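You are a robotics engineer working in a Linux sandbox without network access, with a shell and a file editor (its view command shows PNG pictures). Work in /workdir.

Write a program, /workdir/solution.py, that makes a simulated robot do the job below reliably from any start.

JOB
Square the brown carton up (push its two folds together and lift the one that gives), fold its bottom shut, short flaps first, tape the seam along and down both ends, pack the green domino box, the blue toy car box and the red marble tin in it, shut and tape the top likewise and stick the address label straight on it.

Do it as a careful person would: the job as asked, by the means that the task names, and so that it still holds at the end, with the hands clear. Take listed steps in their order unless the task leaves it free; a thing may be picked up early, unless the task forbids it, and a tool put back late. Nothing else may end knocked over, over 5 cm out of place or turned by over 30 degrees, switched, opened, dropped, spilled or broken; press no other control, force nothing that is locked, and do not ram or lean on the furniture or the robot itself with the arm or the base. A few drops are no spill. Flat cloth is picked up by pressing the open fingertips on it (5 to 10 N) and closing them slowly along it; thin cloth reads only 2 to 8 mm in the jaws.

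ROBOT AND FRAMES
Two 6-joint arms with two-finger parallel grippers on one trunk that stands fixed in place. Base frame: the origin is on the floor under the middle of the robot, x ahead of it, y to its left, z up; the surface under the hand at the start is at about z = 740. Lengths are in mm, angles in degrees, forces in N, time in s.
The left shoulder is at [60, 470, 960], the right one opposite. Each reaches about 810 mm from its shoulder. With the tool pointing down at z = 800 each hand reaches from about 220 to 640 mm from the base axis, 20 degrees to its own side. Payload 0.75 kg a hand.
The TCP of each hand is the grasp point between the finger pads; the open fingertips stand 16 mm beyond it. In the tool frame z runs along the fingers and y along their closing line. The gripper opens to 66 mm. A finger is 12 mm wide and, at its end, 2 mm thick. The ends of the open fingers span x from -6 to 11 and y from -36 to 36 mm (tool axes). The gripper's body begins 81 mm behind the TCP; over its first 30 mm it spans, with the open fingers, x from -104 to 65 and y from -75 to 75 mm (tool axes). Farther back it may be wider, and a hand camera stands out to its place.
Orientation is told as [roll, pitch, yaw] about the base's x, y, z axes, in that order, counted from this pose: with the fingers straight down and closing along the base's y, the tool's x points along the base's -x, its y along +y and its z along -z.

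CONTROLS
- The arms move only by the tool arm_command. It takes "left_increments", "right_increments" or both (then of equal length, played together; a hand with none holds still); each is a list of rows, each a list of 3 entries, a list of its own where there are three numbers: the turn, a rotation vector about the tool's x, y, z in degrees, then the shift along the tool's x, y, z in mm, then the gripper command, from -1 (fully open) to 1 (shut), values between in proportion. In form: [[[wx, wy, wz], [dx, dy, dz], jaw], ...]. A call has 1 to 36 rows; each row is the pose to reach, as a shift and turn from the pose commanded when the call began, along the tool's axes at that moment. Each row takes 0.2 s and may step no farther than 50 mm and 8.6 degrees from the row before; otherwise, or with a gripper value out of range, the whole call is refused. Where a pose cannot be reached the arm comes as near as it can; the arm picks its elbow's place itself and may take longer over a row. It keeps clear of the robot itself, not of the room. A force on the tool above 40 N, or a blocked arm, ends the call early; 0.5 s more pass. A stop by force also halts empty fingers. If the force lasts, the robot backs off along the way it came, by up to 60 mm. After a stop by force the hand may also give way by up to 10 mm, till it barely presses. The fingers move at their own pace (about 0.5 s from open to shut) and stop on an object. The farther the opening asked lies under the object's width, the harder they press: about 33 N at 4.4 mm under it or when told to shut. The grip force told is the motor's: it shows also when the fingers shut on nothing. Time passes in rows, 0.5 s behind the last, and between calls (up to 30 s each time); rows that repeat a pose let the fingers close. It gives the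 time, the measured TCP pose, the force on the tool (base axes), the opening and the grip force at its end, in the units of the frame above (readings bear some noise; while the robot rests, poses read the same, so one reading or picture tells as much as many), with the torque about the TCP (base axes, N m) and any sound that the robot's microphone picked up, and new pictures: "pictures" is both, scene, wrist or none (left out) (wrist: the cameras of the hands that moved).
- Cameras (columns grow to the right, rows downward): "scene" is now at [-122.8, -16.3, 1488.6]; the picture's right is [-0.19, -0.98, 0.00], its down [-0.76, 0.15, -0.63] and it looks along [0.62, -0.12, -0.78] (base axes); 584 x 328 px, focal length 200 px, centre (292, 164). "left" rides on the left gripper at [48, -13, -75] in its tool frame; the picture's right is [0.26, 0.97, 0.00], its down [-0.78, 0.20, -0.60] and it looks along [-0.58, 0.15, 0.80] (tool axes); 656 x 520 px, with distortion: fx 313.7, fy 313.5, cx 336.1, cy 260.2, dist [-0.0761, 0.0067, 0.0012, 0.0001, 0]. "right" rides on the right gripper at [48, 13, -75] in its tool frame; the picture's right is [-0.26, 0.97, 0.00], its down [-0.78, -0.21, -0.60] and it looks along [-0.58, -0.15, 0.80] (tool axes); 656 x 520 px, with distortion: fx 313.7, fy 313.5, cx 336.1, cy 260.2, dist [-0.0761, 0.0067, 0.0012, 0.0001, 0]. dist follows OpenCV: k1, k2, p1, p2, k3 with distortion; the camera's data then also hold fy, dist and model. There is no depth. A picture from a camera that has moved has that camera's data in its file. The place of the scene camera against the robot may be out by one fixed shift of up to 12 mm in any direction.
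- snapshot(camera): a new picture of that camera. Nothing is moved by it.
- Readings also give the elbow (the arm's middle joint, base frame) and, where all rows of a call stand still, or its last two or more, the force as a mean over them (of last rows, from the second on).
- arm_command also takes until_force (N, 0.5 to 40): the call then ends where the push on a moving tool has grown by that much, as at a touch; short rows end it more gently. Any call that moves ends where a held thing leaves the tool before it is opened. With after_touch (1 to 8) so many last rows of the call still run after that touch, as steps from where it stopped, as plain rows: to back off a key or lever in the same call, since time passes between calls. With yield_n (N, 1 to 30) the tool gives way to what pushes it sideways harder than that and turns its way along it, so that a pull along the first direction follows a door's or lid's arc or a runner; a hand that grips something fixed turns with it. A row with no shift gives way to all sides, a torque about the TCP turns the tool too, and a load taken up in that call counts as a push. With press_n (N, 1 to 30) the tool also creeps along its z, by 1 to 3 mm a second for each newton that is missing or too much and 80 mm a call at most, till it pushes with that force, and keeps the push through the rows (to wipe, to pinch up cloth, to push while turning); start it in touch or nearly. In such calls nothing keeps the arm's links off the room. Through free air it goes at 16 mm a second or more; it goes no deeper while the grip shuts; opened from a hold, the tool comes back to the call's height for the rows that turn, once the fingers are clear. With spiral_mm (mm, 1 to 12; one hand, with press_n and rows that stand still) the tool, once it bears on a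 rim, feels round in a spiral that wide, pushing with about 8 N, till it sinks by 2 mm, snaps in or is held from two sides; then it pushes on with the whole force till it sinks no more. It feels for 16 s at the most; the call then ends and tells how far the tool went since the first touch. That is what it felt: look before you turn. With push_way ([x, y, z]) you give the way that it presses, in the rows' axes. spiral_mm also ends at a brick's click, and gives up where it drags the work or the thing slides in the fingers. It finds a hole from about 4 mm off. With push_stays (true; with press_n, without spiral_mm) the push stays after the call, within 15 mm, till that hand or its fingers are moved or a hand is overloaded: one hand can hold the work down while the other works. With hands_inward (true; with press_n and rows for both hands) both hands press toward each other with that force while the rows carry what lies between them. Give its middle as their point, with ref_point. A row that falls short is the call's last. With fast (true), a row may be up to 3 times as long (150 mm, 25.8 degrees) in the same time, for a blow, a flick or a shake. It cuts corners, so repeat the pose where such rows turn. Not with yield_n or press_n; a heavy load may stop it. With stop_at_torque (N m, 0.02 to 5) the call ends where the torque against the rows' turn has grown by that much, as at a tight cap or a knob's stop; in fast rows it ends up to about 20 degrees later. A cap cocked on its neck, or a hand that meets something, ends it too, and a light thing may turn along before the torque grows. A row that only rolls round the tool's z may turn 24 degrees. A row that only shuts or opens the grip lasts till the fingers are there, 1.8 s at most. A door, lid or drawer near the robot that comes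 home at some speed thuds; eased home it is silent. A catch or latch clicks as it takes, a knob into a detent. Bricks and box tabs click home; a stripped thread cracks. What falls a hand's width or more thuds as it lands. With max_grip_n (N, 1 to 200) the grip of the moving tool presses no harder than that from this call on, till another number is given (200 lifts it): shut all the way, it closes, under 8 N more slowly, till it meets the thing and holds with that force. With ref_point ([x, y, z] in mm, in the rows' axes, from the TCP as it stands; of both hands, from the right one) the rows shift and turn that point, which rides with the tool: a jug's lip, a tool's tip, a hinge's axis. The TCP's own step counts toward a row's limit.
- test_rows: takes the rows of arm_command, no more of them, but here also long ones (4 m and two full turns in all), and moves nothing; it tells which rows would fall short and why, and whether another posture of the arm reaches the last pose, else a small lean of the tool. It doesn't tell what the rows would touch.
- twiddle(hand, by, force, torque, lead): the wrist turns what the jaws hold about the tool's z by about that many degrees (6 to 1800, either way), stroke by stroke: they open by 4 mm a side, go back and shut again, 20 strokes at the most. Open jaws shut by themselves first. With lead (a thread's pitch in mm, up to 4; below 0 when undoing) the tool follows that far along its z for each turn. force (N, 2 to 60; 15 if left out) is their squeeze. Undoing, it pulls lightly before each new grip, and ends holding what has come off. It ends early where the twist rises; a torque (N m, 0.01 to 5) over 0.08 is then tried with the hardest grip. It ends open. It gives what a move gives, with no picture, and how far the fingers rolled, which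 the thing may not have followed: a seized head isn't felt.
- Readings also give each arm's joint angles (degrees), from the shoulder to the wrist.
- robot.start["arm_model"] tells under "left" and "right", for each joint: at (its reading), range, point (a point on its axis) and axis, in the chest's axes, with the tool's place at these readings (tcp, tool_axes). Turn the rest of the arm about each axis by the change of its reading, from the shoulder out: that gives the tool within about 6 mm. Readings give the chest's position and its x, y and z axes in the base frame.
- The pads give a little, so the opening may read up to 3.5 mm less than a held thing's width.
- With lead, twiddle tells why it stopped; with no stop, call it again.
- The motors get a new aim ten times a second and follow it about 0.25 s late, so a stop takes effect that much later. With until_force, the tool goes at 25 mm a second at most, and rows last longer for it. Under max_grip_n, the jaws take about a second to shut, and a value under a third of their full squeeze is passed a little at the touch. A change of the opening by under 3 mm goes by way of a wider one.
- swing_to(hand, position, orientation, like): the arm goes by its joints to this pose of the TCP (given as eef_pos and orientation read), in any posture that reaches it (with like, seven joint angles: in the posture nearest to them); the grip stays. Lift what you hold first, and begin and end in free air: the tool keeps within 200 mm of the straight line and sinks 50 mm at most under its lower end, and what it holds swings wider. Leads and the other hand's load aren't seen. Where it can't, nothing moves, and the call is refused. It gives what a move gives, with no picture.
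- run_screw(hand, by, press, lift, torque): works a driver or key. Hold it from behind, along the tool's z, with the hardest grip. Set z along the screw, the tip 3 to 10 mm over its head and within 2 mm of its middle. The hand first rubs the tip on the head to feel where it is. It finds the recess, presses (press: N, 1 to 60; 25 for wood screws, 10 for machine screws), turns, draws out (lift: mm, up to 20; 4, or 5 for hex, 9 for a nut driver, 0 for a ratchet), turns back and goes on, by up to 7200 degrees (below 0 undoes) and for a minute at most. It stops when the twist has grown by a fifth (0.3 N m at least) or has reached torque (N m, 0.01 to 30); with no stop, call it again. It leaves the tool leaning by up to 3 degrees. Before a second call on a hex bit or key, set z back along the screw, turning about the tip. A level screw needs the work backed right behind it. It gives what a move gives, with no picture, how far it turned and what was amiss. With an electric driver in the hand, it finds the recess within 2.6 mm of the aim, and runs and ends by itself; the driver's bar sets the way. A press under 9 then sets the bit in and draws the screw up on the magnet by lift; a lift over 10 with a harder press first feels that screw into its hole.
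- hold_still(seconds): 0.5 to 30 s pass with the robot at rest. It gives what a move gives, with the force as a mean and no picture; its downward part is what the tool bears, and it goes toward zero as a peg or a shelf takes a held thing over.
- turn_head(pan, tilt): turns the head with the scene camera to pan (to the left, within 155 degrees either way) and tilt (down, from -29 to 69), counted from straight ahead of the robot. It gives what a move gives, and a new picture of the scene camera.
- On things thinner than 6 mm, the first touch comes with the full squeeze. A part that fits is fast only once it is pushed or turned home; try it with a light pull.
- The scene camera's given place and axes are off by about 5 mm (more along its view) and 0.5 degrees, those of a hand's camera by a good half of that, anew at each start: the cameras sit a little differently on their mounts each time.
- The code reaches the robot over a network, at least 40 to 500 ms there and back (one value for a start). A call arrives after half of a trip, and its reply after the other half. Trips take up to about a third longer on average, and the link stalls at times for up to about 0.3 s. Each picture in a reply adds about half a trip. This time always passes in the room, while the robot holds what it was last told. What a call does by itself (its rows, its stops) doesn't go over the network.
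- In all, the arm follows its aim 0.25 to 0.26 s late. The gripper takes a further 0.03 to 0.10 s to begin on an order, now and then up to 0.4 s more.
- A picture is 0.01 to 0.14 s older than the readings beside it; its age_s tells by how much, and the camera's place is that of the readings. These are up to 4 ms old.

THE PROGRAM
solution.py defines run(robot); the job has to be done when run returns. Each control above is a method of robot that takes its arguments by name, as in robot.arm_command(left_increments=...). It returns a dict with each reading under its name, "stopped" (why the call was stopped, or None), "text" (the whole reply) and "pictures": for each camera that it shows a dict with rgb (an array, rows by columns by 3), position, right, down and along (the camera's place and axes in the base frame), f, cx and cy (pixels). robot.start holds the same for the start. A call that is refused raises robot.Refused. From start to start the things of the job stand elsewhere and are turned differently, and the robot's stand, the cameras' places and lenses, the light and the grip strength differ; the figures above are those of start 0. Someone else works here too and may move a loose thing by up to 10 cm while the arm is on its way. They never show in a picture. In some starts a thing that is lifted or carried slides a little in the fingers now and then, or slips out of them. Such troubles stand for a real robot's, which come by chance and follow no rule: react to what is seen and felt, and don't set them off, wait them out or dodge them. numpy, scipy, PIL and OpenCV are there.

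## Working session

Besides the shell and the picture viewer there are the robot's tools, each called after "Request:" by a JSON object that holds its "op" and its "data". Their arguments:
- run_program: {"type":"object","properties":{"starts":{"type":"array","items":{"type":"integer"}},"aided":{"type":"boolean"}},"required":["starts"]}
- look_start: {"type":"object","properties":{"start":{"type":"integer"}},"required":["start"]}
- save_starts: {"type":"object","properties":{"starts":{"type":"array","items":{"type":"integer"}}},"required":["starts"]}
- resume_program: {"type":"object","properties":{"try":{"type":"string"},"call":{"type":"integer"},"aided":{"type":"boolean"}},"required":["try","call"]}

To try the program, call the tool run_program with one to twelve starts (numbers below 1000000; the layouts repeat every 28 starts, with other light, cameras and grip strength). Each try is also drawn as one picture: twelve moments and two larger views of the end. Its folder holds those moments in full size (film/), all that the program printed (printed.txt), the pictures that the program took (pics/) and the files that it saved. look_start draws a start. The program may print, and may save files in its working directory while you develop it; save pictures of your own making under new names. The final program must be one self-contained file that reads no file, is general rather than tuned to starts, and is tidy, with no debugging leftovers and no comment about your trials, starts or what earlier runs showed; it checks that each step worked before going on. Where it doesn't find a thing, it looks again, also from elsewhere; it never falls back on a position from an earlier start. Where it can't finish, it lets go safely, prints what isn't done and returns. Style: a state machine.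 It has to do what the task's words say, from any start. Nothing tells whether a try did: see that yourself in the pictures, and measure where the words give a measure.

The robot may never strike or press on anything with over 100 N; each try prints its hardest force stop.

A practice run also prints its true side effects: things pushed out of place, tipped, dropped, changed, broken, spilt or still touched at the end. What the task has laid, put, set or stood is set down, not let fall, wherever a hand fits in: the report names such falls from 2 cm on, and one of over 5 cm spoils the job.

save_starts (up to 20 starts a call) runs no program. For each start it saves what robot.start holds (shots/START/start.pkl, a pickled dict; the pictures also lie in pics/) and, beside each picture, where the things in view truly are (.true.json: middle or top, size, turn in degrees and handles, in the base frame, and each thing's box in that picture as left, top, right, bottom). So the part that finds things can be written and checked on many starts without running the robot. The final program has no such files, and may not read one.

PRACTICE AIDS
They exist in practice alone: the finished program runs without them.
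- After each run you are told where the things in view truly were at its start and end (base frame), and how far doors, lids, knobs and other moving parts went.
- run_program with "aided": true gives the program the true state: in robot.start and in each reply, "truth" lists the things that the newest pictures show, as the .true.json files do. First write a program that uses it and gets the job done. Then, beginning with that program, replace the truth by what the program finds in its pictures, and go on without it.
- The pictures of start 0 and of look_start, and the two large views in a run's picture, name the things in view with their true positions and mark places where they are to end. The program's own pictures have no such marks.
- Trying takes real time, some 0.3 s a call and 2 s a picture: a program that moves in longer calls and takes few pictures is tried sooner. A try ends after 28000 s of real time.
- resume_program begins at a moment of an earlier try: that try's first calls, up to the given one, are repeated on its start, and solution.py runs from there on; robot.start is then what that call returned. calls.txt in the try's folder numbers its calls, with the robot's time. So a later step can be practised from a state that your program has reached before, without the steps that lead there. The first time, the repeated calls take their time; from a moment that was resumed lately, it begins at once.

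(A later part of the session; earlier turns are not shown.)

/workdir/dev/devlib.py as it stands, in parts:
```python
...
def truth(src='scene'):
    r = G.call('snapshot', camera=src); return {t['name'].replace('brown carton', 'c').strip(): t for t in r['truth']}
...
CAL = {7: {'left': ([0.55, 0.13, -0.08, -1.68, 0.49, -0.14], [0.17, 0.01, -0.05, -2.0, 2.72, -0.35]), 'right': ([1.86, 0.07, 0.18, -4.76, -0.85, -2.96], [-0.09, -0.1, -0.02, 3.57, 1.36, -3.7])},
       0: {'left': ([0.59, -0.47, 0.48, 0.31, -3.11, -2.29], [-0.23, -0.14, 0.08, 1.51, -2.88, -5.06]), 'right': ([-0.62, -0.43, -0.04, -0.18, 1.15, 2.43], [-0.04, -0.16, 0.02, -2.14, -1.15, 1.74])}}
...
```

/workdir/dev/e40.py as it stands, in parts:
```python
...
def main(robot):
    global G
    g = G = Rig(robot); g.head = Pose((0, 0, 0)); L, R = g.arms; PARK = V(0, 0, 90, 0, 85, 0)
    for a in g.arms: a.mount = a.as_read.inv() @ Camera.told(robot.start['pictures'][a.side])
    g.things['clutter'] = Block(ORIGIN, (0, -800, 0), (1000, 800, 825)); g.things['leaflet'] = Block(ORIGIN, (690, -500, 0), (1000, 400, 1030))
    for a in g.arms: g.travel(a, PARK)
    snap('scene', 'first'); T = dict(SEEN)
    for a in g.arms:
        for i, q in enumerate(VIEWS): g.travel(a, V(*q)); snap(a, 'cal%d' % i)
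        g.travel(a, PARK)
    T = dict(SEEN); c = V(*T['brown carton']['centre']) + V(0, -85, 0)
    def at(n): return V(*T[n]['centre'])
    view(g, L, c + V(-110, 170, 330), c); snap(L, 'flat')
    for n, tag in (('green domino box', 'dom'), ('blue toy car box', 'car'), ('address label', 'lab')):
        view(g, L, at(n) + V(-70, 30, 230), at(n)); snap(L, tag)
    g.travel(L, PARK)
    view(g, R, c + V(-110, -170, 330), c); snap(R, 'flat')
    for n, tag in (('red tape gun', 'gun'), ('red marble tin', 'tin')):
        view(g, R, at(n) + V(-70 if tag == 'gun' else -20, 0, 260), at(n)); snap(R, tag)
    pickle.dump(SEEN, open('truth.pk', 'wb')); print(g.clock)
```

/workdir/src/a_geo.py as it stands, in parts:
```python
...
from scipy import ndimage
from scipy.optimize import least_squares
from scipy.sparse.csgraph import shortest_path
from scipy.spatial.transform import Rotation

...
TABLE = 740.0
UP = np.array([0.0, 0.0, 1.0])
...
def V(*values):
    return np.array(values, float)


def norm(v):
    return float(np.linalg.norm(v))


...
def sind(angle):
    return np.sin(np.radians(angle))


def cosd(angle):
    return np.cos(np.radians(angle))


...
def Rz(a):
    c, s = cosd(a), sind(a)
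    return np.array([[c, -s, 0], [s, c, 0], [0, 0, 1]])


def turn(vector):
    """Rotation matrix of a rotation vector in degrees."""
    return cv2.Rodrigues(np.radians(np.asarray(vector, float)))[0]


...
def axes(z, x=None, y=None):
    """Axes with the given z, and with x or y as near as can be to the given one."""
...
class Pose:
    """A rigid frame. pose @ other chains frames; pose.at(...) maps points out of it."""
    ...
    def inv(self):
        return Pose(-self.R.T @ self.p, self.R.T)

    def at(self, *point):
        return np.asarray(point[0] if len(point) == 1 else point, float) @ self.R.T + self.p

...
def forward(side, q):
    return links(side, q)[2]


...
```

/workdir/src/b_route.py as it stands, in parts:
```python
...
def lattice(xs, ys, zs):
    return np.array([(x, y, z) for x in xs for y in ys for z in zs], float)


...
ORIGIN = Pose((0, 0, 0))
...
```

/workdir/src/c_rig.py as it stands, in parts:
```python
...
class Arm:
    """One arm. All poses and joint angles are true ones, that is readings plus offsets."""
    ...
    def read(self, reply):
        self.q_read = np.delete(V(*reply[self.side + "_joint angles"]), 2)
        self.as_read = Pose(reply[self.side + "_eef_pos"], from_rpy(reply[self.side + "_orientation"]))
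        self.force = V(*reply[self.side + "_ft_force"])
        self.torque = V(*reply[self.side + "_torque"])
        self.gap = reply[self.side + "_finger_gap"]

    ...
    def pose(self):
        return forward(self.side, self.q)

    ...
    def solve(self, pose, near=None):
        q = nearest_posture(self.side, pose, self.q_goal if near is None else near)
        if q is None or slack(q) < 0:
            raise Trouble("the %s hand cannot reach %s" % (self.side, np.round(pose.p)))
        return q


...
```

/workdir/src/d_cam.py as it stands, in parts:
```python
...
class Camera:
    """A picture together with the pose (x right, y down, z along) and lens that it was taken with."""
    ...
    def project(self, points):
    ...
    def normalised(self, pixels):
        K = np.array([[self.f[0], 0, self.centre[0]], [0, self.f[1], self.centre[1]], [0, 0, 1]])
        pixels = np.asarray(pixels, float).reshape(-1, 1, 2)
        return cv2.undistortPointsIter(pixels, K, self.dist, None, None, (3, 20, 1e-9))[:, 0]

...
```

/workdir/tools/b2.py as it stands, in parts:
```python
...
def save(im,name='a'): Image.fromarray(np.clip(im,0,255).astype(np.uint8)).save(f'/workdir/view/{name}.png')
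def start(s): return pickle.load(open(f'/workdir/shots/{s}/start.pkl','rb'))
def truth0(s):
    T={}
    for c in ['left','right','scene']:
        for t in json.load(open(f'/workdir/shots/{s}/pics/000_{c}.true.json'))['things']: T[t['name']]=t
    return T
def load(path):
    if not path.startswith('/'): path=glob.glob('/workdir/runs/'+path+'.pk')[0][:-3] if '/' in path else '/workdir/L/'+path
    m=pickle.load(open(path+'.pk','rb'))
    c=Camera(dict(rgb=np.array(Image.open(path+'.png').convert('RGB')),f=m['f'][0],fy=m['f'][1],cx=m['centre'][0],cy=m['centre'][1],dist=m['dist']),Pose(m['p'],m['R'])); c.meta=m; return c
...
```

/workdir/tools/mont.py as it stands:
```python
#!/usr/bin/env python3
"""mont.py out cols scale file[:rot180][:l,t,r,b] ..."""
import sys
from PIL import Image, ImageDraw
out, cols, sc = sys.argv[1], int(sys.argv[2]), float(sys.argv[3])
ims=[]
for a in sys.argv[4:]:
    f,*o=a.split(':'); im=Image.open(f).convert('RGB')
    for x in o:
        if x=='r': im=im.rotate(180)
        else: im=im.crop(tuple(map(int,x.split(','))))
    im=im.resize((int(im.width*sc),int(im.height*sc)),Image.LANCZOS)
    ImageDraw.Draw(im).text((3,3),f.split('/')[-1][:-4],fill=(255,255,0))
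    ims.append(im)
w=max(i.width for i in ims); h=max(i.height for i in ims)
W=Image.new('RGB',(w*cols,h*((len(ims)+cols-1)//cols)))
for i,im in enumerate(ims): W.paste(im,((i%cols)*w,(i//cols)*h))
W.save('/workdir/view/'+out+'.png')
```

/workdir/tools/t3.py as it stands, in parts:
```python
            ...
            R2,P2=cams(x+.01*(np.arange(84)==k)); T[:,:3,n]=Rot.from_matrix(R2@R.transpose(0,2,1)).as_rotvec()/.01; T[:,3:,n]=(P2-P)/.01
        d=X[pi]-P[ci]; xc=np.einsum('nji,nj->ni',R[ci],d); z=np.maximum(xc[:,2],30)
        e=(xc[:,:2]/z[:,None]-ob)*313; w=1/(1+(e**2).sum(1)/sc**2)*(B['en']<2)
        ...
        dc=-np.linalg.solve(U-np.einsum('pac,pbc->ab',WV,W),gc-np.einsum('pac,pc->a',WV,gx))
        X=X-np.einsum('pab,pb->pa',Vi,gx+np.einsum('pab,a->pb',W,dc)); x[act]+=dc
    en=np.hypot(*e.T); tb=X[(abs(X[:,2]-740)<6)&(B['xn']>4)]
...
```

View /workdir/view/a.png

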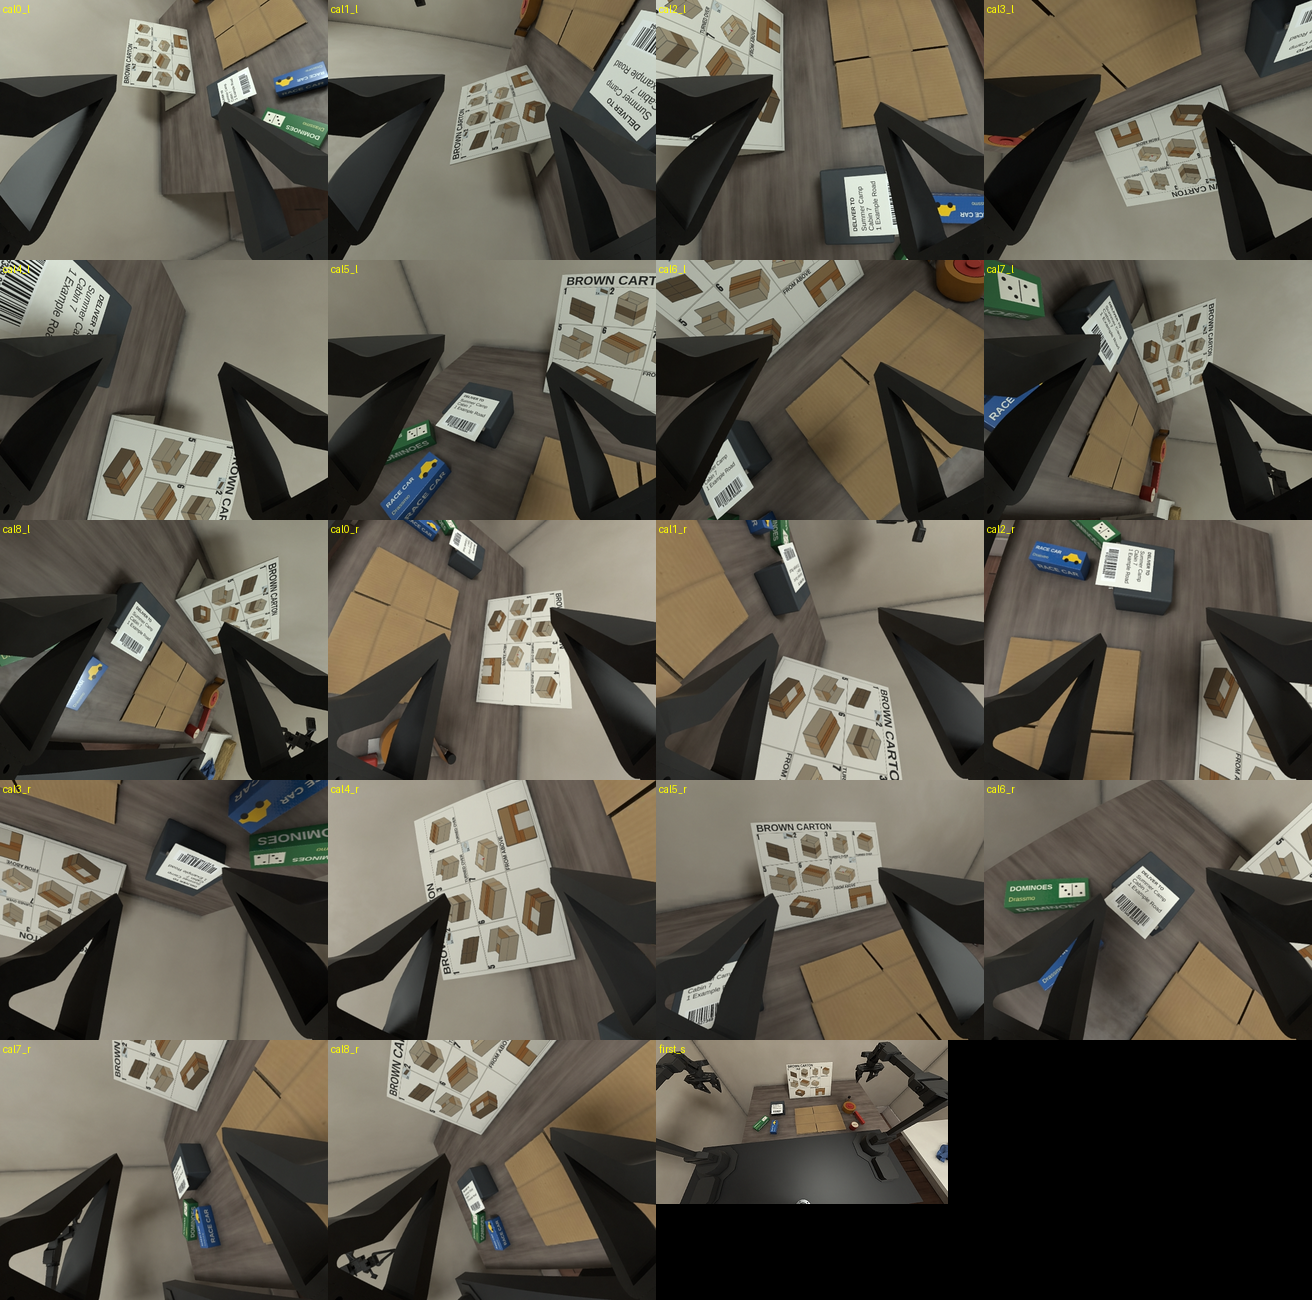

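```bash
cd /workdir; cat > src/e_calib.py <<'EOF'

# ---------------------------------------------------------------- calibrating arms and cameras

CALIBRATION_VIEWS = [V(-14, -15, 111, 65, 81, 25), V(10, 32, 102, 93, 75, -43), V(32, 37, 60, 44, 60, 85),
                     V(73, 46, 51, -33, 72, 42), V(60, 60, 39, -63, 100, -4), V(76, 57, 48, -85, 101, -94),
                     V(68, 41, 61, -49, 42, -146), V(73, 0, 148, -111, 58, 36), V(30, -15, 125, -12, 23, -106)]
View = namedtuple("View", "camera arm q")


def nudged(pose, change):
    """A pose turned (degrees) about its origin and shifted, both along its parent's axes."""
    return Pose(pose.p + change[3:], turn(change[:3]) @ pose.R)


def finger_mask(cameras):
    """Where a hand's own open fingers are in its pictures: the pixels that are always dark."""
    bright = np.percentile([camera.rgb.mean(2) for camera in cameras], 75, axis=0)
    dark = ndimage.binary_opening(bright < 0.5 * np.percentile(bright, 70), iterations=2)
    return ndimage.binary_dilation(dark, iterations=6)


def features(camera, hidden, zoom=1):
    """Lens-free places and descriptors of a picture's distinctive spots."""
    grey = cv2.resize(cv2.cvtColor(camera.rgb, cv2.COLOR_RGB2GRAY), None, fx=zoom, fy=zoom, interpolation=cv2.INTER_CUBIC)
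    mask = None if hidden is None else (~hidden).astype(np.uint8)
    spots, looks = cv2.SIFT_create(contrastThreshold=0.015, enable_precise_upscale=True).detectAndCompute(grey, mask)
    if len(spots) < 2:
        return np.zeros((2, 2)), np.zeros((2, 128), np.float32)
    pixels = (np.array([spot.pt for spot in spots]) + 0.5) / zoom - 0.5
    return camera.normalised(pixels), np.sqrt(looks / looks.sum(1, keepdims=True)).astype(np.float32)


def sightings(views):
    """Spots that several views share, as arrays of view number, spot number and lens-free place."""
    found = [features(v.camera, v.arm.fingers) if v.arm else features(v.camera, None, 2) for v in views]
    first = np.cumsum([0] + [len(places) for places, _ in found])
    pairs = [np.zeros((2, 0), int)]
    for i, (places, looks) in enumerate(found):
        for j, (others, other_looks) in enumerate(found[:i]):
            matches = cv2.BFMatcher().knnMatch(looks, other_looks, k=2)
            sure = np.array([(a.queryIdx, a.trainIdx) for a, b in matches if a.distance < 0.75 * b.distance])
            if len(sure) >= 12:
                E, fits = cv2.findEssentialMat(places[sure[:, 0]], others[sure[:, 1]], np.eye(3), cv2.USAC_MAGSAC, 0.999, 0.003)
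                if E is not None and fits.sum() >= 10:
                    pairs.append((sure[fits[:, 0] > 0] + first[[i, j]]).T)
    pairs = np.hstack(pairs)
    spot = connected_components(coo_matrix((np.ones(pairs.shape[1]), pairs), (first[-1],) * 2), directed=False)[1]
    view = np.repeat(np.arange(len(views)), np.diff(first))
    seen = np.zeros((spot.max() + 1, len(views)), int)
    np.add.at(seen, (spot, view), 1)
    keep = (seen[spot, view] == 1) & ((seen == 1).sum(1) >= 3)[spot]
    return view[keep], np.unique(spot[keep], return_inverse=True)[1], np.vstack([places for places, _ in found])[keep]


def summed(index, values, count):
    total = np.zeros((count,) + values.shape[1:])
    np.add.at(total, index, values)
    return total


def calibrate(rig, views):
    """Bundle adjustment: joint offsets and camera mounts that make all the views agree.

    The unknowns are twelve for each arm, and six for each view that take up what else is amiss.
    Gives, for each view, the number of spots that fit.
    """
    view, spot, place = sightings(views)
    count, spots = len(views), spot.max() + 1
    spread = np.concatenate([V(1.5, 1, 1, 3, 3, 3, 0.3, 0.3, 0.3, 2.5, 2.5, 2.5)] * 2
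                            + [np.repeat((0.07, 0.4) if v.arm else (0.6, 8.0), 3) for v in views])

    def poses(x):
        result = []
        for v, own in zip(views, x[24:].reshape(-1, 6)):
            arm = x[12:24] if v.arm is rig.right else x[:12]
            result.append(nudged(forward(v.arm.side, v.q + arm[:6]) @ nudged(v.arm.mount, arm[6:]) if v.arm else v.camera.pose, own))
        return np.array([pose.R for pose in result]), np.array([pose.p for pose in result])

    x = np.zeros(len(spread))
    R, P = poses(x)
    effect = np.dstack([np.hstack([Rotation.from_matrix(R2 @ R.transpose(0, 2, 1)).as_rotvec(), P2 - P]) / 0.01
                        for R2, P2 in map(poses, 0.01 * np.eye(len(x)))]).reshape(6 * count, -1)
    rays = np.einsum("nij,nj->ni", R[view], np.column_stack([place, np.ones(len(place))]))
    across = np.eye(3) - rays[:, :, None] * rays[:, None] / (rays**2).sum(1)[:, None, None]
    X = np.linalg.solve(summed(spot, across, spots) + 1e-3 * np.eye(3),
                        summed(spot, across @ P[view, :, None], spots) + 1e-3 * V(600, 0, TABLE)[:, None])[..., 0]
    focal = np.array([v.camera.f[0] for v in views])[view]
    for scale in (40, 30, 20, 10, 6, 4, 3, 2, 1.5, 1, 1, 0.7, 0.7, 0.7, 0.7, 0.7):
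        R, P = poses(x)
        offset = X[spot] - P[view]
        local = np.einsum("nji,nj->ni", R[view], offset)
        depth = np.maximum(local[:, 2:], 40)
        error = (local[:, :2] / depth - place) * focal[:, None]
        weight = (local[:, 2] > 40) * 4 / (1 + (error**2).sum(1) / scale**2) ** (1 if scale > 2 else 2)
        by_spot = (np.eye(2, 3) - (local[:, :2] / depth)[:, :, None] * UP) @ R[view].transpose(0, 2, 1) * (focal / depth[:, 0])[:, None, None]
        slope = np.dstack([np.cross(by_spot, offset[:, None]), -by_spot, by_spot, error])
        normal = weight[:, None, None] * slope.transpose(0, 2, 1) @ slope
        of_view, of_spot = summed(view, normal[:, :6], count), summed(spot, normal[:, 6:9], spots)
        if scale <= 1:
            on_table = (np.abs(X[:, 2] - TABLE) < 2.5) / (1 + (X[:, 2] - TABLE) ** 2)
            of_spot[:, 2, 8] += 0.1 * on_table
            of_spot[:, 2, 9] += 0.1 * on_table * (X[:, 2] - TABLE)
        inverse = np.linalg.inv(of_spot[:, :, 6:9] + 1e-4 * np.eye(3))
        link = np.zeros((spots, count, 6, 3))
        link[spot, view] = normal[:, :6, 6:9]
        link = link.reshape(spots, 6 * count, 3)
        carried = np.hstack(link @ inverse)
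        matrix = block_diag(*of_view[:, :, :6]) - carried @ np.hstack(link).T
        pull = of_view[:, :, 9].ravel() - carried @ of_spot[:, :, 9].ravel()
        step = -np.linalg.solve(effect.T @ matrix @ effect + np.diag(spread**-2), effect.T @ pull + x / spread**2)
        X -= np.einsum("pab,pb->pa", inverse, of_spot[:, :, 9] + (effect @ step) @ link)
        x += step
    for v, rotation, position in zip(views, *poses(x)):
        if v.arm is None:
            rig.head = Pose(position, rotation) @ v.camera.pose.inv() @ rig.head
        v.camera.pose = Pose(position, rotation)
    for arm, change in zip(rig.arms, (x[:12], x[12:24])):
        arm.offsets, arm.q_goal, arm.mount = arm.offsets + change[:6], arm.q_goal + change[:6], nudged(arm.mount, change[6:])
    calibrate.dbg = X, x, error, view, spot
    return np.bincount(view, np.linalg.norm(error, axis=1) < 1, count)
EOF
python - <<'EOF'
import re
s=open('/workdir/src/a_geo.py').read()
s=s.replace("from scipy.optimize import least_squares\nfrom scipy.sparse.csgraph import shortest_path\n","from scipy.linalg import block_diag\nfrom scipy.sparse import coo_matrix\nfrom scipy.sparse.csgraph import connected_components, shortest_path\n")
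open('/workdir/src/a_geo.py','w').write(s)
EOF
cat > tools/c1.py <<'EOF'
exec(open('/workdir/tools/b2.py').read())
np.set_printoptions(precision=2)
class R0: pass
def offline(s):
    rig=R0(); rig.left,rig.right=rig.arms=Arm('left'),Arm('right'); rig.head=ORIGIN
    views=[]
    for a in rig.arms:
        cams=[load('061_start%d/cal%d_%s'%(s,i,a.side[0])) for i in range(9)]
        a.fingers=finger_mask(cams); q=cams[0].meta['arms'][a.side][0]; a.q_goal=q
        a.mount=forward(a.side,q).inv()@cams[0].pose
        views+=[View(c,a,c.meta['arms'][a.side][0]) for c in cams]
    views.append(View(load('061_start%d/first_s'%s),None,None))
    return rig,views
if __name__=='__main__':
  for s in (0,7,8,12,22,25):
    rig,views=offline(s); t=time.time(); good=calibrate(rig,views); X,x,e,view,spot=calibrate.dbg
    print(s,'%.1fs'%(time.time()-t),good.astype(int),np.median(np.hypot(*e.T)).round(2))
    print('  ',x[:12],x[12:24],x[-6:]); 
    if s in CAL: print('  was',CAL[s])
    own=x[24:-6].reshape(-1,6); n=np.bincount(spot,np.hypot(*e.T)<.7); tb=X[(abs(X[:,2]-740)<5)&(n>=3)]
    print('   own',own.std(0),'table',len(tb),np.percentile(tb[:,2],[25,50,75]))
    pickle.dump(dict(arms={a.side:(a.offsets,a.mount.p,a.mount.R,a.fingers) for a in rig.arms},head=(rig.head.p,rig.head.R),poses=[(v.camera.pose.p,v.camera.pose.R) for v in views]),open('/workdir/runs/cal_%d.pk'%s,'wb'))
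EOF
python tools/c1.py
```

```text
0 14.1s [132 157  69  93 162 167 103 143 186 193 261  62 120 230 221  88 151 248 103] 0.3
   [ 0.67 -0.17  0.33  0.17 -3.18 -2.4  -0.15  0.05  0.05  1.09 -2.45 -6.43] [-0.78 -0.23 -0.07 -0.13  1.22  2.46 -0.03 -0.29  0.03 -1.25 -0.85  1.19] [ 0.27 -0.13 -0.34 -3.6   1.87  5.95]
  was {'left': ([0.59, -0.47, 0.48, 0.31, -3.11, -2.29], [-0.23, -0.14, 0.08, 1.51, -2.88, -5.06]), 'right': ([-0.62, -0.43, -0.04, -0.18, 1.15, 2.43], [-0.04, -0.16, 0.02, -2.14, -1.15, 1.74])}
   own [0.11 0.1  0.07 0.14 0.21 0.3 ] table 8 [739.63 740.66 743.27]
7 13.8s [143 197 100 122 246 275 160 212 209 162 201  86 119 174 199 101 109 196 172] 0.29
   [ 0.47  0.39 -0.33 -1.66  0.48 -0.32  0.2  -0.03 -0.02 -2.02  2.47 -0.46] [ 1.77  0.26  0.04 -4.83 -0.85 -2.96 -0.09 -0.08 -0.03  3.23  1.15 -3.88] [ 0.18  0.06 -0.2  -8.11 -0.14  7.87]
  was {'left': ([0.55, 0.13, -0.08, -1.68, 0.49, -0.14], [0.17, 0.01, -0.05, -2.0, 2.72, -0.35]), 'right': ([1.86, 0.07, 0.18, -4.76, -0.85, -2.96], [-0.09, -0.1, -0.02, 3.57, 1.36, -3.7])}
   own [0.05 0.05 0.05 0.19 0.29 0.28] table 23 [736.96 738.5  740.08]
8 13.0s [151 134  86 123 133 186  99 121 127 171 184 104 151 170 221  71 114 230 151] 0.26
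   [-0.79 -0.05  0.14  2.21 -0.36 -3.48 -0.26 -0.19  0.04 -6.87  1.42  0.95] [ 0.83  0.43 -0.27 -2.51 -0.1   0.93  0.29 -0.15  0.01 -0.42  0.16  4.13] [-0.09 -0.51 -0.16  0.78  2.42  2.8 ]
   own [0.04 0.03 0.03 0.09 0.17 0.19] table 14 [737.82 739.41 741.5 ]
12 11.5s [160 243  91 159 253 257 228 204 236 129 156  40  66  94 174  59 145 136 175] 0.29
   [ 2.09  0.57 -0.47 -5.28 -0.27 -1.82  0.11  0.12  0.    2.12  0.63 -2.54] [-0.97 -0.01  0.01  1.81  1.01 -0.64  0.1  -0.12 -0.    1.26  0.09 -1.03] [-0.18  0.46 -0.12 -6.69  6.71  5.24]
   own [0.06 0.06 0.05 0.16 0.32 0.26] table 9 [736.4  742.27 742.69]
22 13.2s [179 267  52  88 256 272  91 191 223 193 242  82 155 281 253 113 193 252 211] 0.31
   [-0.1  -0.07  0.23  1.64 -3.47  4.96  0.18 -0.14 -0.08 -0.98  2.67 -1.22] [ 0.19  0.21 -0.15 -1.88 -1.17 -0.58 -0.16  0.01 -0.01 -1.81  0.19  3.29] [-0.33  0.26 -0.23  4.84 -4.06 -3.63]
   own [0.08 0.05 0.06 0.19 0.22 0.22] table 8 [736.77 737.94 739.09]
25 10.5s [104 238  84 148 281 244 190 169 208 130 202  66  89 153 214 104  99 152 237] 0.28
   [ 1.59  0.38 -0.4  -5.82  1.99 -0.28 -0.19  0.01  0.02 -4.48  0.15  1.59] [ 0.59 -0.06 -0.11 -0.64  0.08  1.06  0.03 -0.06 -0.01 -2.76  0.61 -4.62] [-0.36 -0.03  0.01 -1.64 -1.06  3.78]
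   own [0.05 0.05 0.08 0.2  0.32 0.21] table 22 [739.57 740.7  740.98]
```

```bash
cd /workdir; python tools/mont.py a 4 0.5 runs/061_start{12,22,25}/{flat_l,flat_r,dom_l,car_l,lab_l,gun_r,tin_r,first_s}.png
```

```text
(no output)
```

View /workdir/view/a.png

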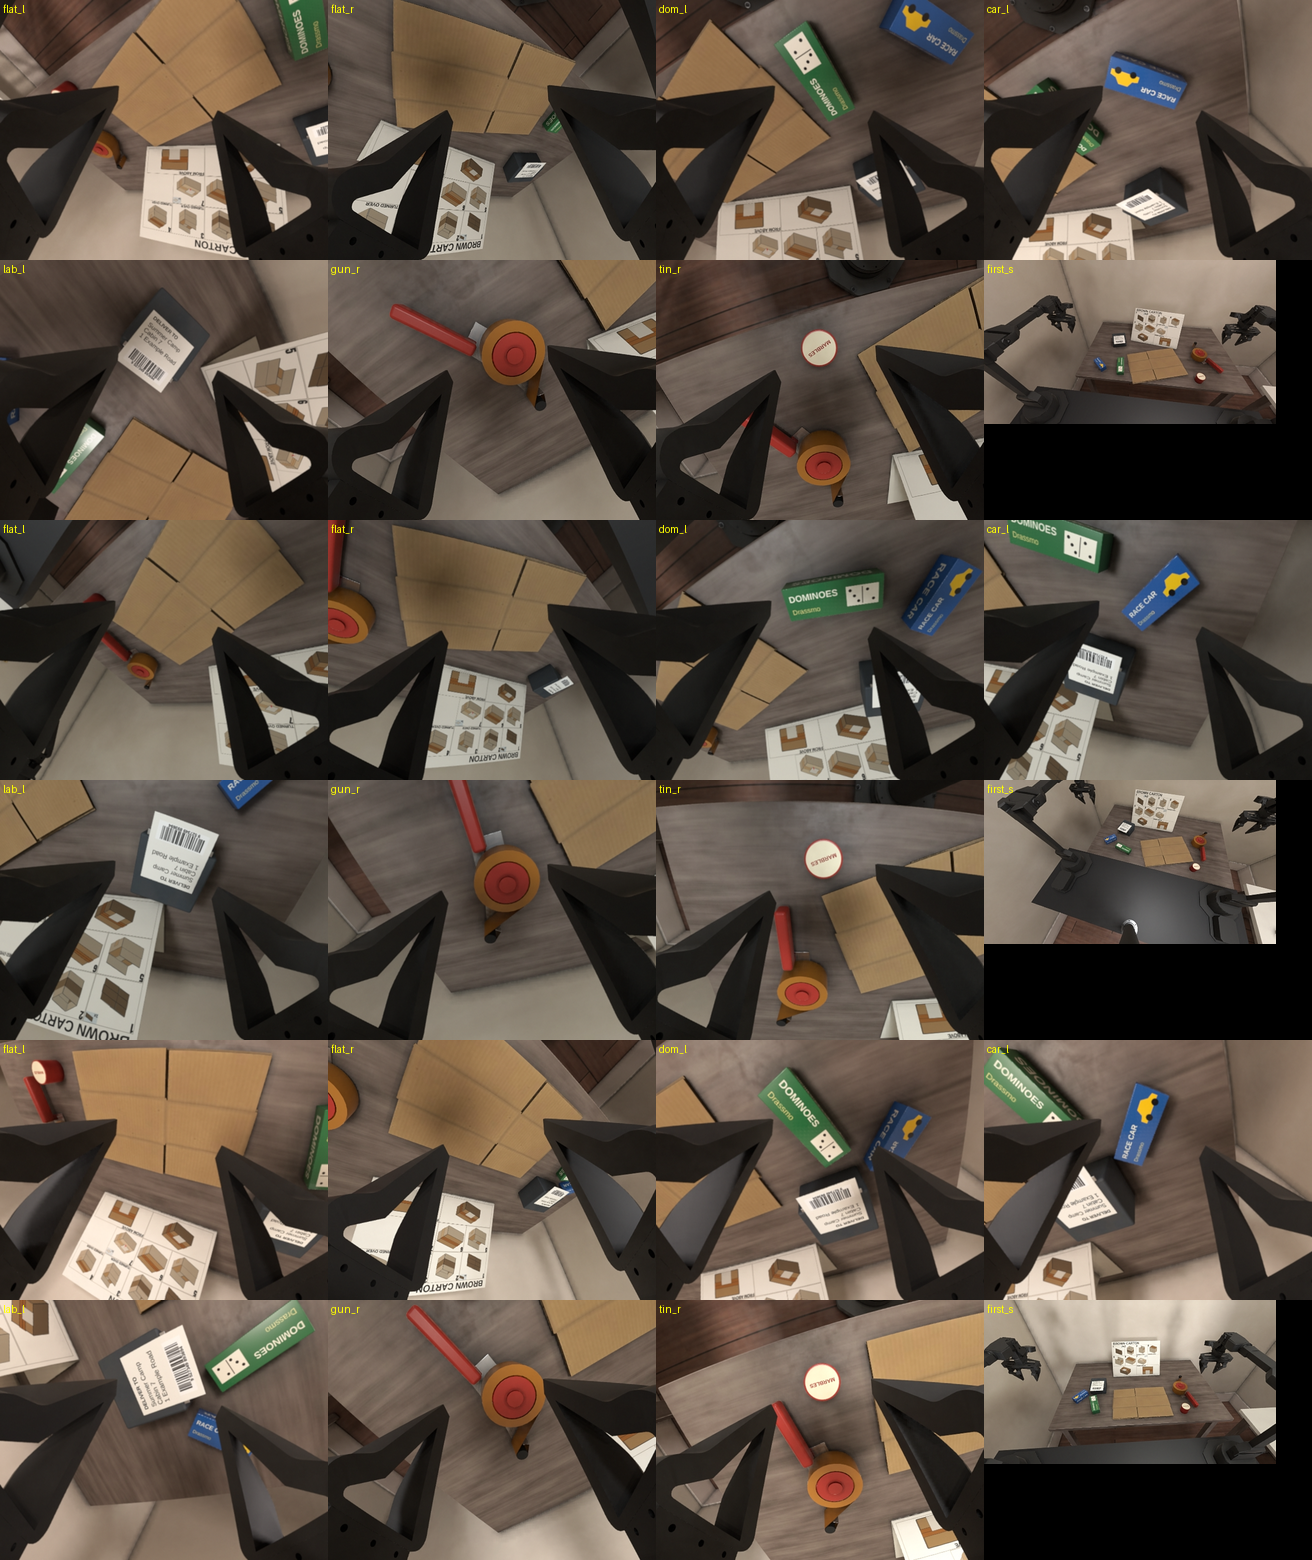

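```bash
cd /workdir; cat > tools/p0.py <<'EOF'
exec(open('/workdir/tools/b2.py').read())
def cal(s): return pickle.load(open('/workdir/runs/cal_%d.pk'%s,'rb'))
def loadc(s,name):
    c=load('061_start%d/%s'%(s,name)); C=cal(s)
    if name.endswith('_s'): c.pose=Pose(*C['head'])@c.pose; c.fingers=None
    else:
        side='left' if name.endswith('_l') else 'right'; off,p,R,f=C['arms'][side]
        c.pose=forward(side,c.meta['arms'][side][0]+off)@Pose(p,R); c.fingers=f
    return c
def shot(s,cam='scene'):
    c=Camera(start(s)['pictures'][cam]); c.fingers=None; return c
def tpose(t): return Pose(V(*t['centre'][:2],740),Rz(t['yaw']))
NAMES=['flat_l','flat_r','dom_l','car_l','lab_l','gun_r','tin_r','first_s']
STARTS=(0,7,8,12,22,25)
EOF
cat > tools/p1.py <<'EOF'
exec(open('/workdir/tools/p0.py').read())
def samples(T):
    S={}
    K=tpose(T['brown carton']); sg=1
    if K.R[1,0]>0: K=K@Pose((0,0,0),Rz(180))
    S['carton']=K.at(lattice(np.linspace(-100,270,30),np.linspace(-115,115,20),(12,)))
    for n,k in (('green domino box','dom'),('blue toy car box','car')):
        t=T[n]; a,b,h=t['size']; S[k]=tpose(t).at(lattice(np.linspace(-a/2+6,a/2-6,24),np.linspace(-b/2+6,b/2-6,10),(h,)))
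    S['tin']=tpose(T['red marble tin']).at(lattice(np.linspace(-15,15,8),np.linspace(-15,15,8),(52,)))
    S['label']=tpose(T['address label']).at(lattice(np.linspace(-38,38,12),np.linspace(-40,40,12),(75,)))
    g=tpose(T['red tape gun']); S['handle']=g.at(lattice(np.linspace(-145,-30,20),(-20,-17,-14),(44,)))
    S['roll']=g.at(np.array([(38.5+45*cosd(a),10+45*sind(a),54) for a in range(0,360,8)]))
    S['table']=lattice(np.linspace(300,700,40),np.linspace(-560,420,60),(740,))
    return S
def pick(c,P):
    uv=np.round(c.project(P)).astype(int); h,w=c.rgb.shape[:2]
    ok=(c.pose.local(P)[:,2]>50)&(uv[:,0]>=0)&(uv[:,0]<w)&(uv[:,1]>=0)&(uv[:,1]<h); uv=uv[ok]
    if c.fingers is not None: uv=uv[~c.fingers[uv[:,1],uv[:,0]]]
    return c.rgb[uv[:,1],uv[:,0]].astype(float)
COLS=dict(carton=(230,170,60),dom=(0,255,0),car=(60,120,255),tin=(255,255,150),label=(255,255,255),handle=(255,0,0),roll=(255,0,255),table=(110,110,110))
im=np.zeros((900,1300,3),np.uint8)
ALL={}
for s in STARTS:
    T=truth0(s); S=samples(T)
    for n in NAMES:
        c=loadc(s,n); P=pick(c,S['table']); L=np.log(P+3); ab=np.c_[L[:,0]-L[:,1],L[:,2]-L[:,1]]
        d=np.linalg.norm(ab[:,None]-ab[None,::5],axis=2); m=ab[(d<.04).sum(1).argmax()]; sel=np.linalg.norm(ab-m,axis=1)<.06; ref=np.median(L[sel],0)
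        if n in('flat_l','gun_r','first_s'): print(s,n,np.exp(ref)-3,(ref[[0,2]]-ref[1]).round(2)*100)
        for k in S:
            L=np.log(pick(c,S[k])+3)-ref; ALL.setdefault(k,[]).append(L)
for k in ['table']+[k for k in ALL if k!='table']:
    L=np.vstack(ALL[k]); a,b=L[:,0]-L[:,1],L[:,2]-L[:,1]
    x=np.clip(500+a*330,0,1299).astype(int); y=np.clip(400-b*330,0,899).astype(int); im[y,x]=COLS[k]
    print(k,'a',np.percentile(a,[10,50,90])*100,'b',np.percentile(b,[10,50,90])*100,'l',np.percentile(L.max(1),[10,50,90])*100)
for v in np.arange(-1.5,2.5,.5): cv2.putText(im,'%.1f'%v,(int(500+v*330),890),0,.4,(255,255,255)); cv2.putText(im,'%.1f'%v,(0,int(400-v*330)),0,.4,(255,255,255))
save(im)
EOF
python tools/p1.py
```

```text
0 flat_l [144. 108.  71.] [ 28. -41.]
0 gun_r [107.  85.  74.] [ 22. -13.]
0 first_s [89. 74. 64.] [ 18. -14.]
7 flat_l [186. 142.  95.] [ 27. -39.]
7 gun_r [94. 85. 77.] [ 10. -10.]
7 first_s [101.  86.  76.] [ 16. -12.]
8 flat_l [78. 72. 64.] [  8. -11.]
8 gun_r [98. 89. 80.] [  9. -10.]
8 first_s [91. 80. 70.] [ 12. -13.]Traceback (most recent call last):
  File "/workdir/tools/p1.py", line 24, in <module>
    T=truth0(s); S=samples(T)
                   ~~~~~~~^^^
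  File "/workdir/tools/p1.py", line 11, in samples
    g=tpose(T['red tape gun']); S['handle']=g.at(lattice(np.linspace(-145,-30,20),(-20,-17,-14),(44,)))
            ~^^^^^^^^^^^^^^^^
KeyError: 'red tape gun'
```

View /workdir/view/a.png

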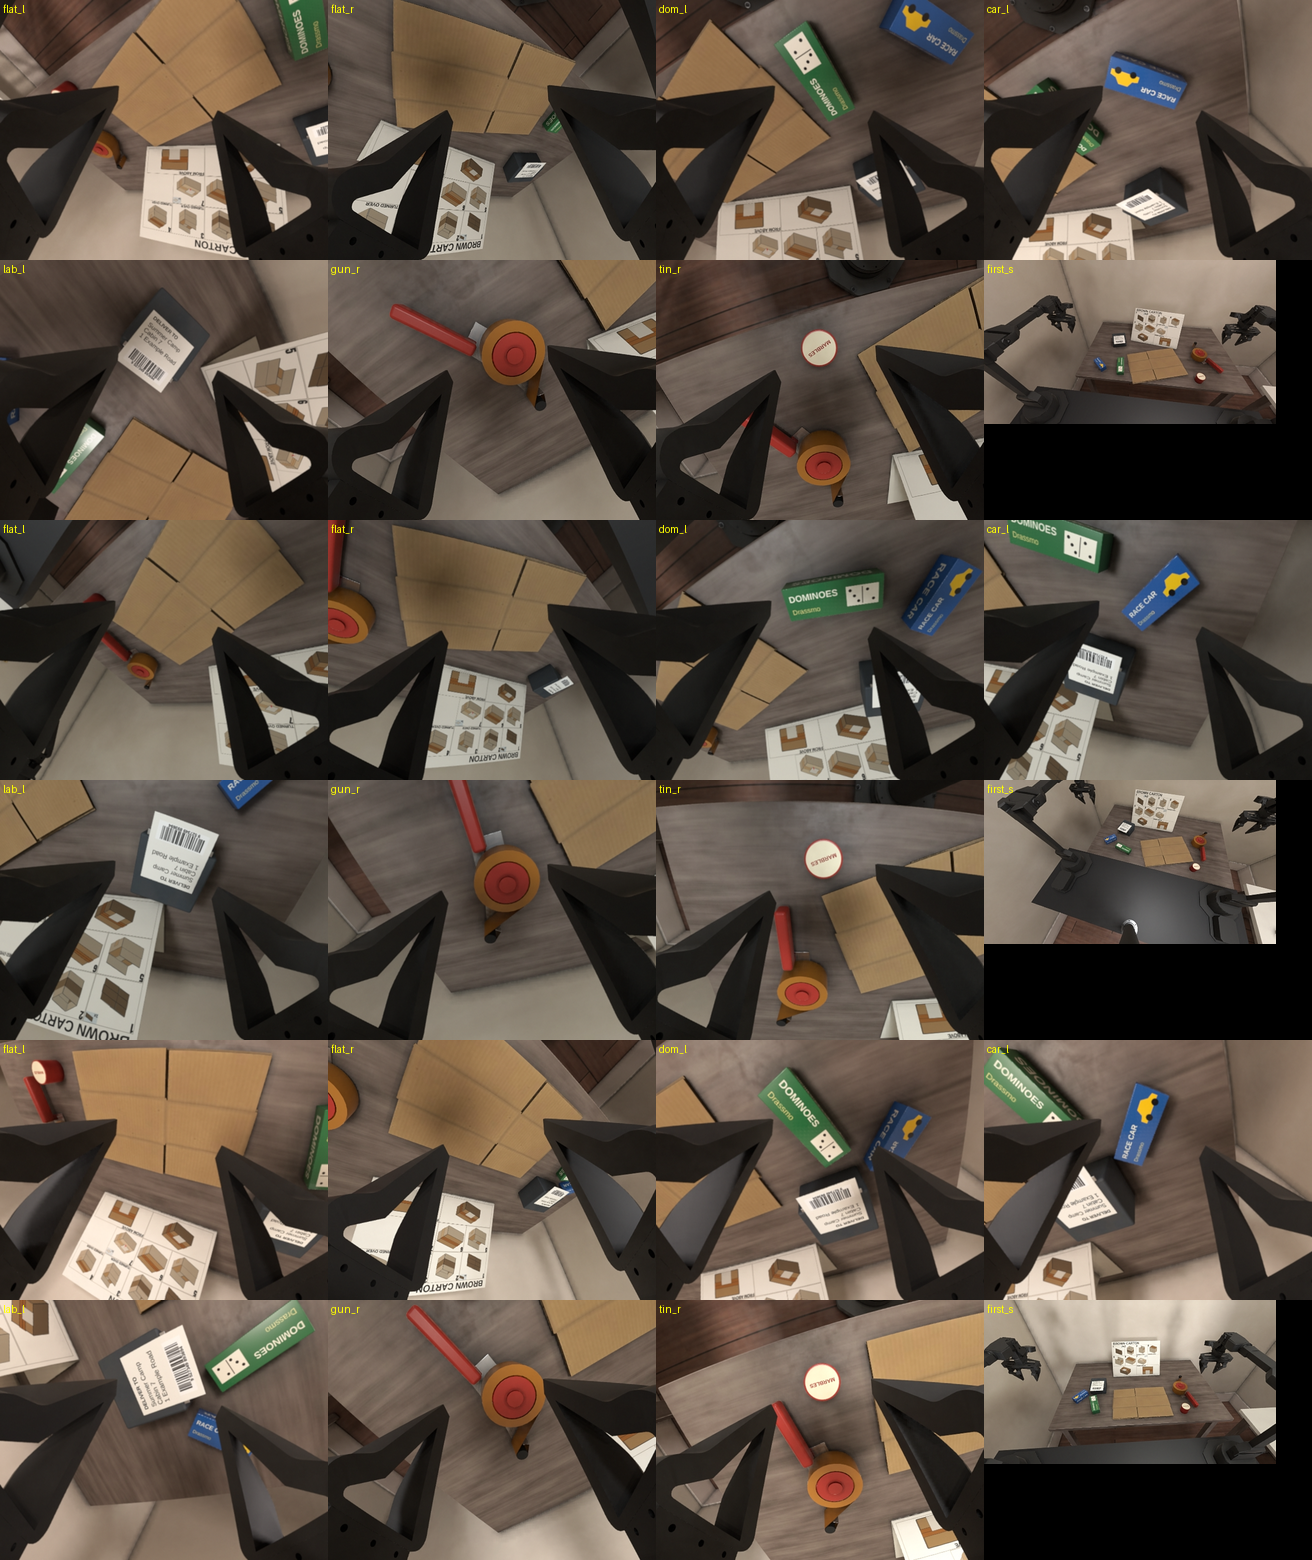

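```bash
cd /workdir; cat >> tools/p0.py <<'EOF'
def truthr(s): return pickle.load(open('/workdir/runs/061_start%d/truth.pk'%s,'rb'))
EOF
python - <<'EOF'
s=open('/workdir/tools/p1.py').read()
s=s.replace("T=truth0(s); S=samples(T)\n    for n in NAMES:\n        c=loadc(s,n); P=pick(c,S['table']); L=np.log(P+3);","T=truthr(s); S=samples(T); PP={k:np.vstack([pick(loadc(s,'cal%d_%s'%(i,k)),S['table']) for i in range(9)])[::3] for k in 'lr'}; PP['s']=pick(loadc(s,'first_s'),S['table'])\n    for n in NAMES:\n        c=loadc(s,n); P=PP[n[-1]]; L=np.log(P+3);")
open('/workdir/tools/p1.py','w').write(s)
EOF
python tools/p1.py
```

```text
0 flat_l [90. 74. 63.] [ 19. -15.]
0 gun_r [97. 76. 65.] [ 24. -15.]
0 first_s [89. 74. 64.] [ 18. -14.]
7 flat_l [111.  92.  80.] [ 18. -14.]
7 gun_r [91. 81. 72.] [ 11. -11.]
7 first_s [101.  86.  76.] [ 16. -12.]
8 flat_l [83. 77. 68.] [  7. -12.]
8 gun_r [93. 84. 76.] [ 10. -10.]
8 first_s [91. 80. 70.] [ 12. -13.]
12 flat_l [163. 124.  84.] [ 27. -38.]
12 gun_r [87. 76. 68.] [ 13. -11.]
12 first_s [89. 74. 66.] [ 18. -11.]
22 flat_l [88. 79. 71.] [ 10. -10.]
22 gun_r [84. 75. 69.] [11. -8.]
22 first_s [93. 80. 72.] [ 15. -10.]
25 flat_l [173. 131.  87.] [ 27. -40.]
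25 gun_r [114.  98.  85.] [ 15. -14.]
25 first_s [100.  86.  76.] [ 15. -12.]
table a [-11.7   0.5  10.9] b [-26.8  -0.9  13.9] l [-30.6   7.   51.3]
carton a [ 0.9  8.6 10.8] b [-27.6 -25.2  -1.4] l [ 0.8 44.7 52.1]
dom a [-82.8 -50.4 -12. ] b [-40.1 -14.3  11.1] l [-18.7  27.1  95.9]
car a [-72.8 -46.9  -2.1] b [-30.7  50.   77.8] l [ 9.4 52.7 81.9]
tin a [-13.1  -7.6   4.2] b [-5.8 -4.  -0.9] l [ 68.8  88.8 105. ]
label a [-20.7 -12.1 -10.7] b [ 4.6  6.6 31.7] l [ 52.4  92.5 109. ]
handle a [57.8 86.3 94.9] b [-10.6  -6.2   5. ] l [10.1 44.5 57.1]
roll a [24.5 29.6 32.8] b [-74.1 -61.2 -38.5] l [15.6 39.1 57.1]
```

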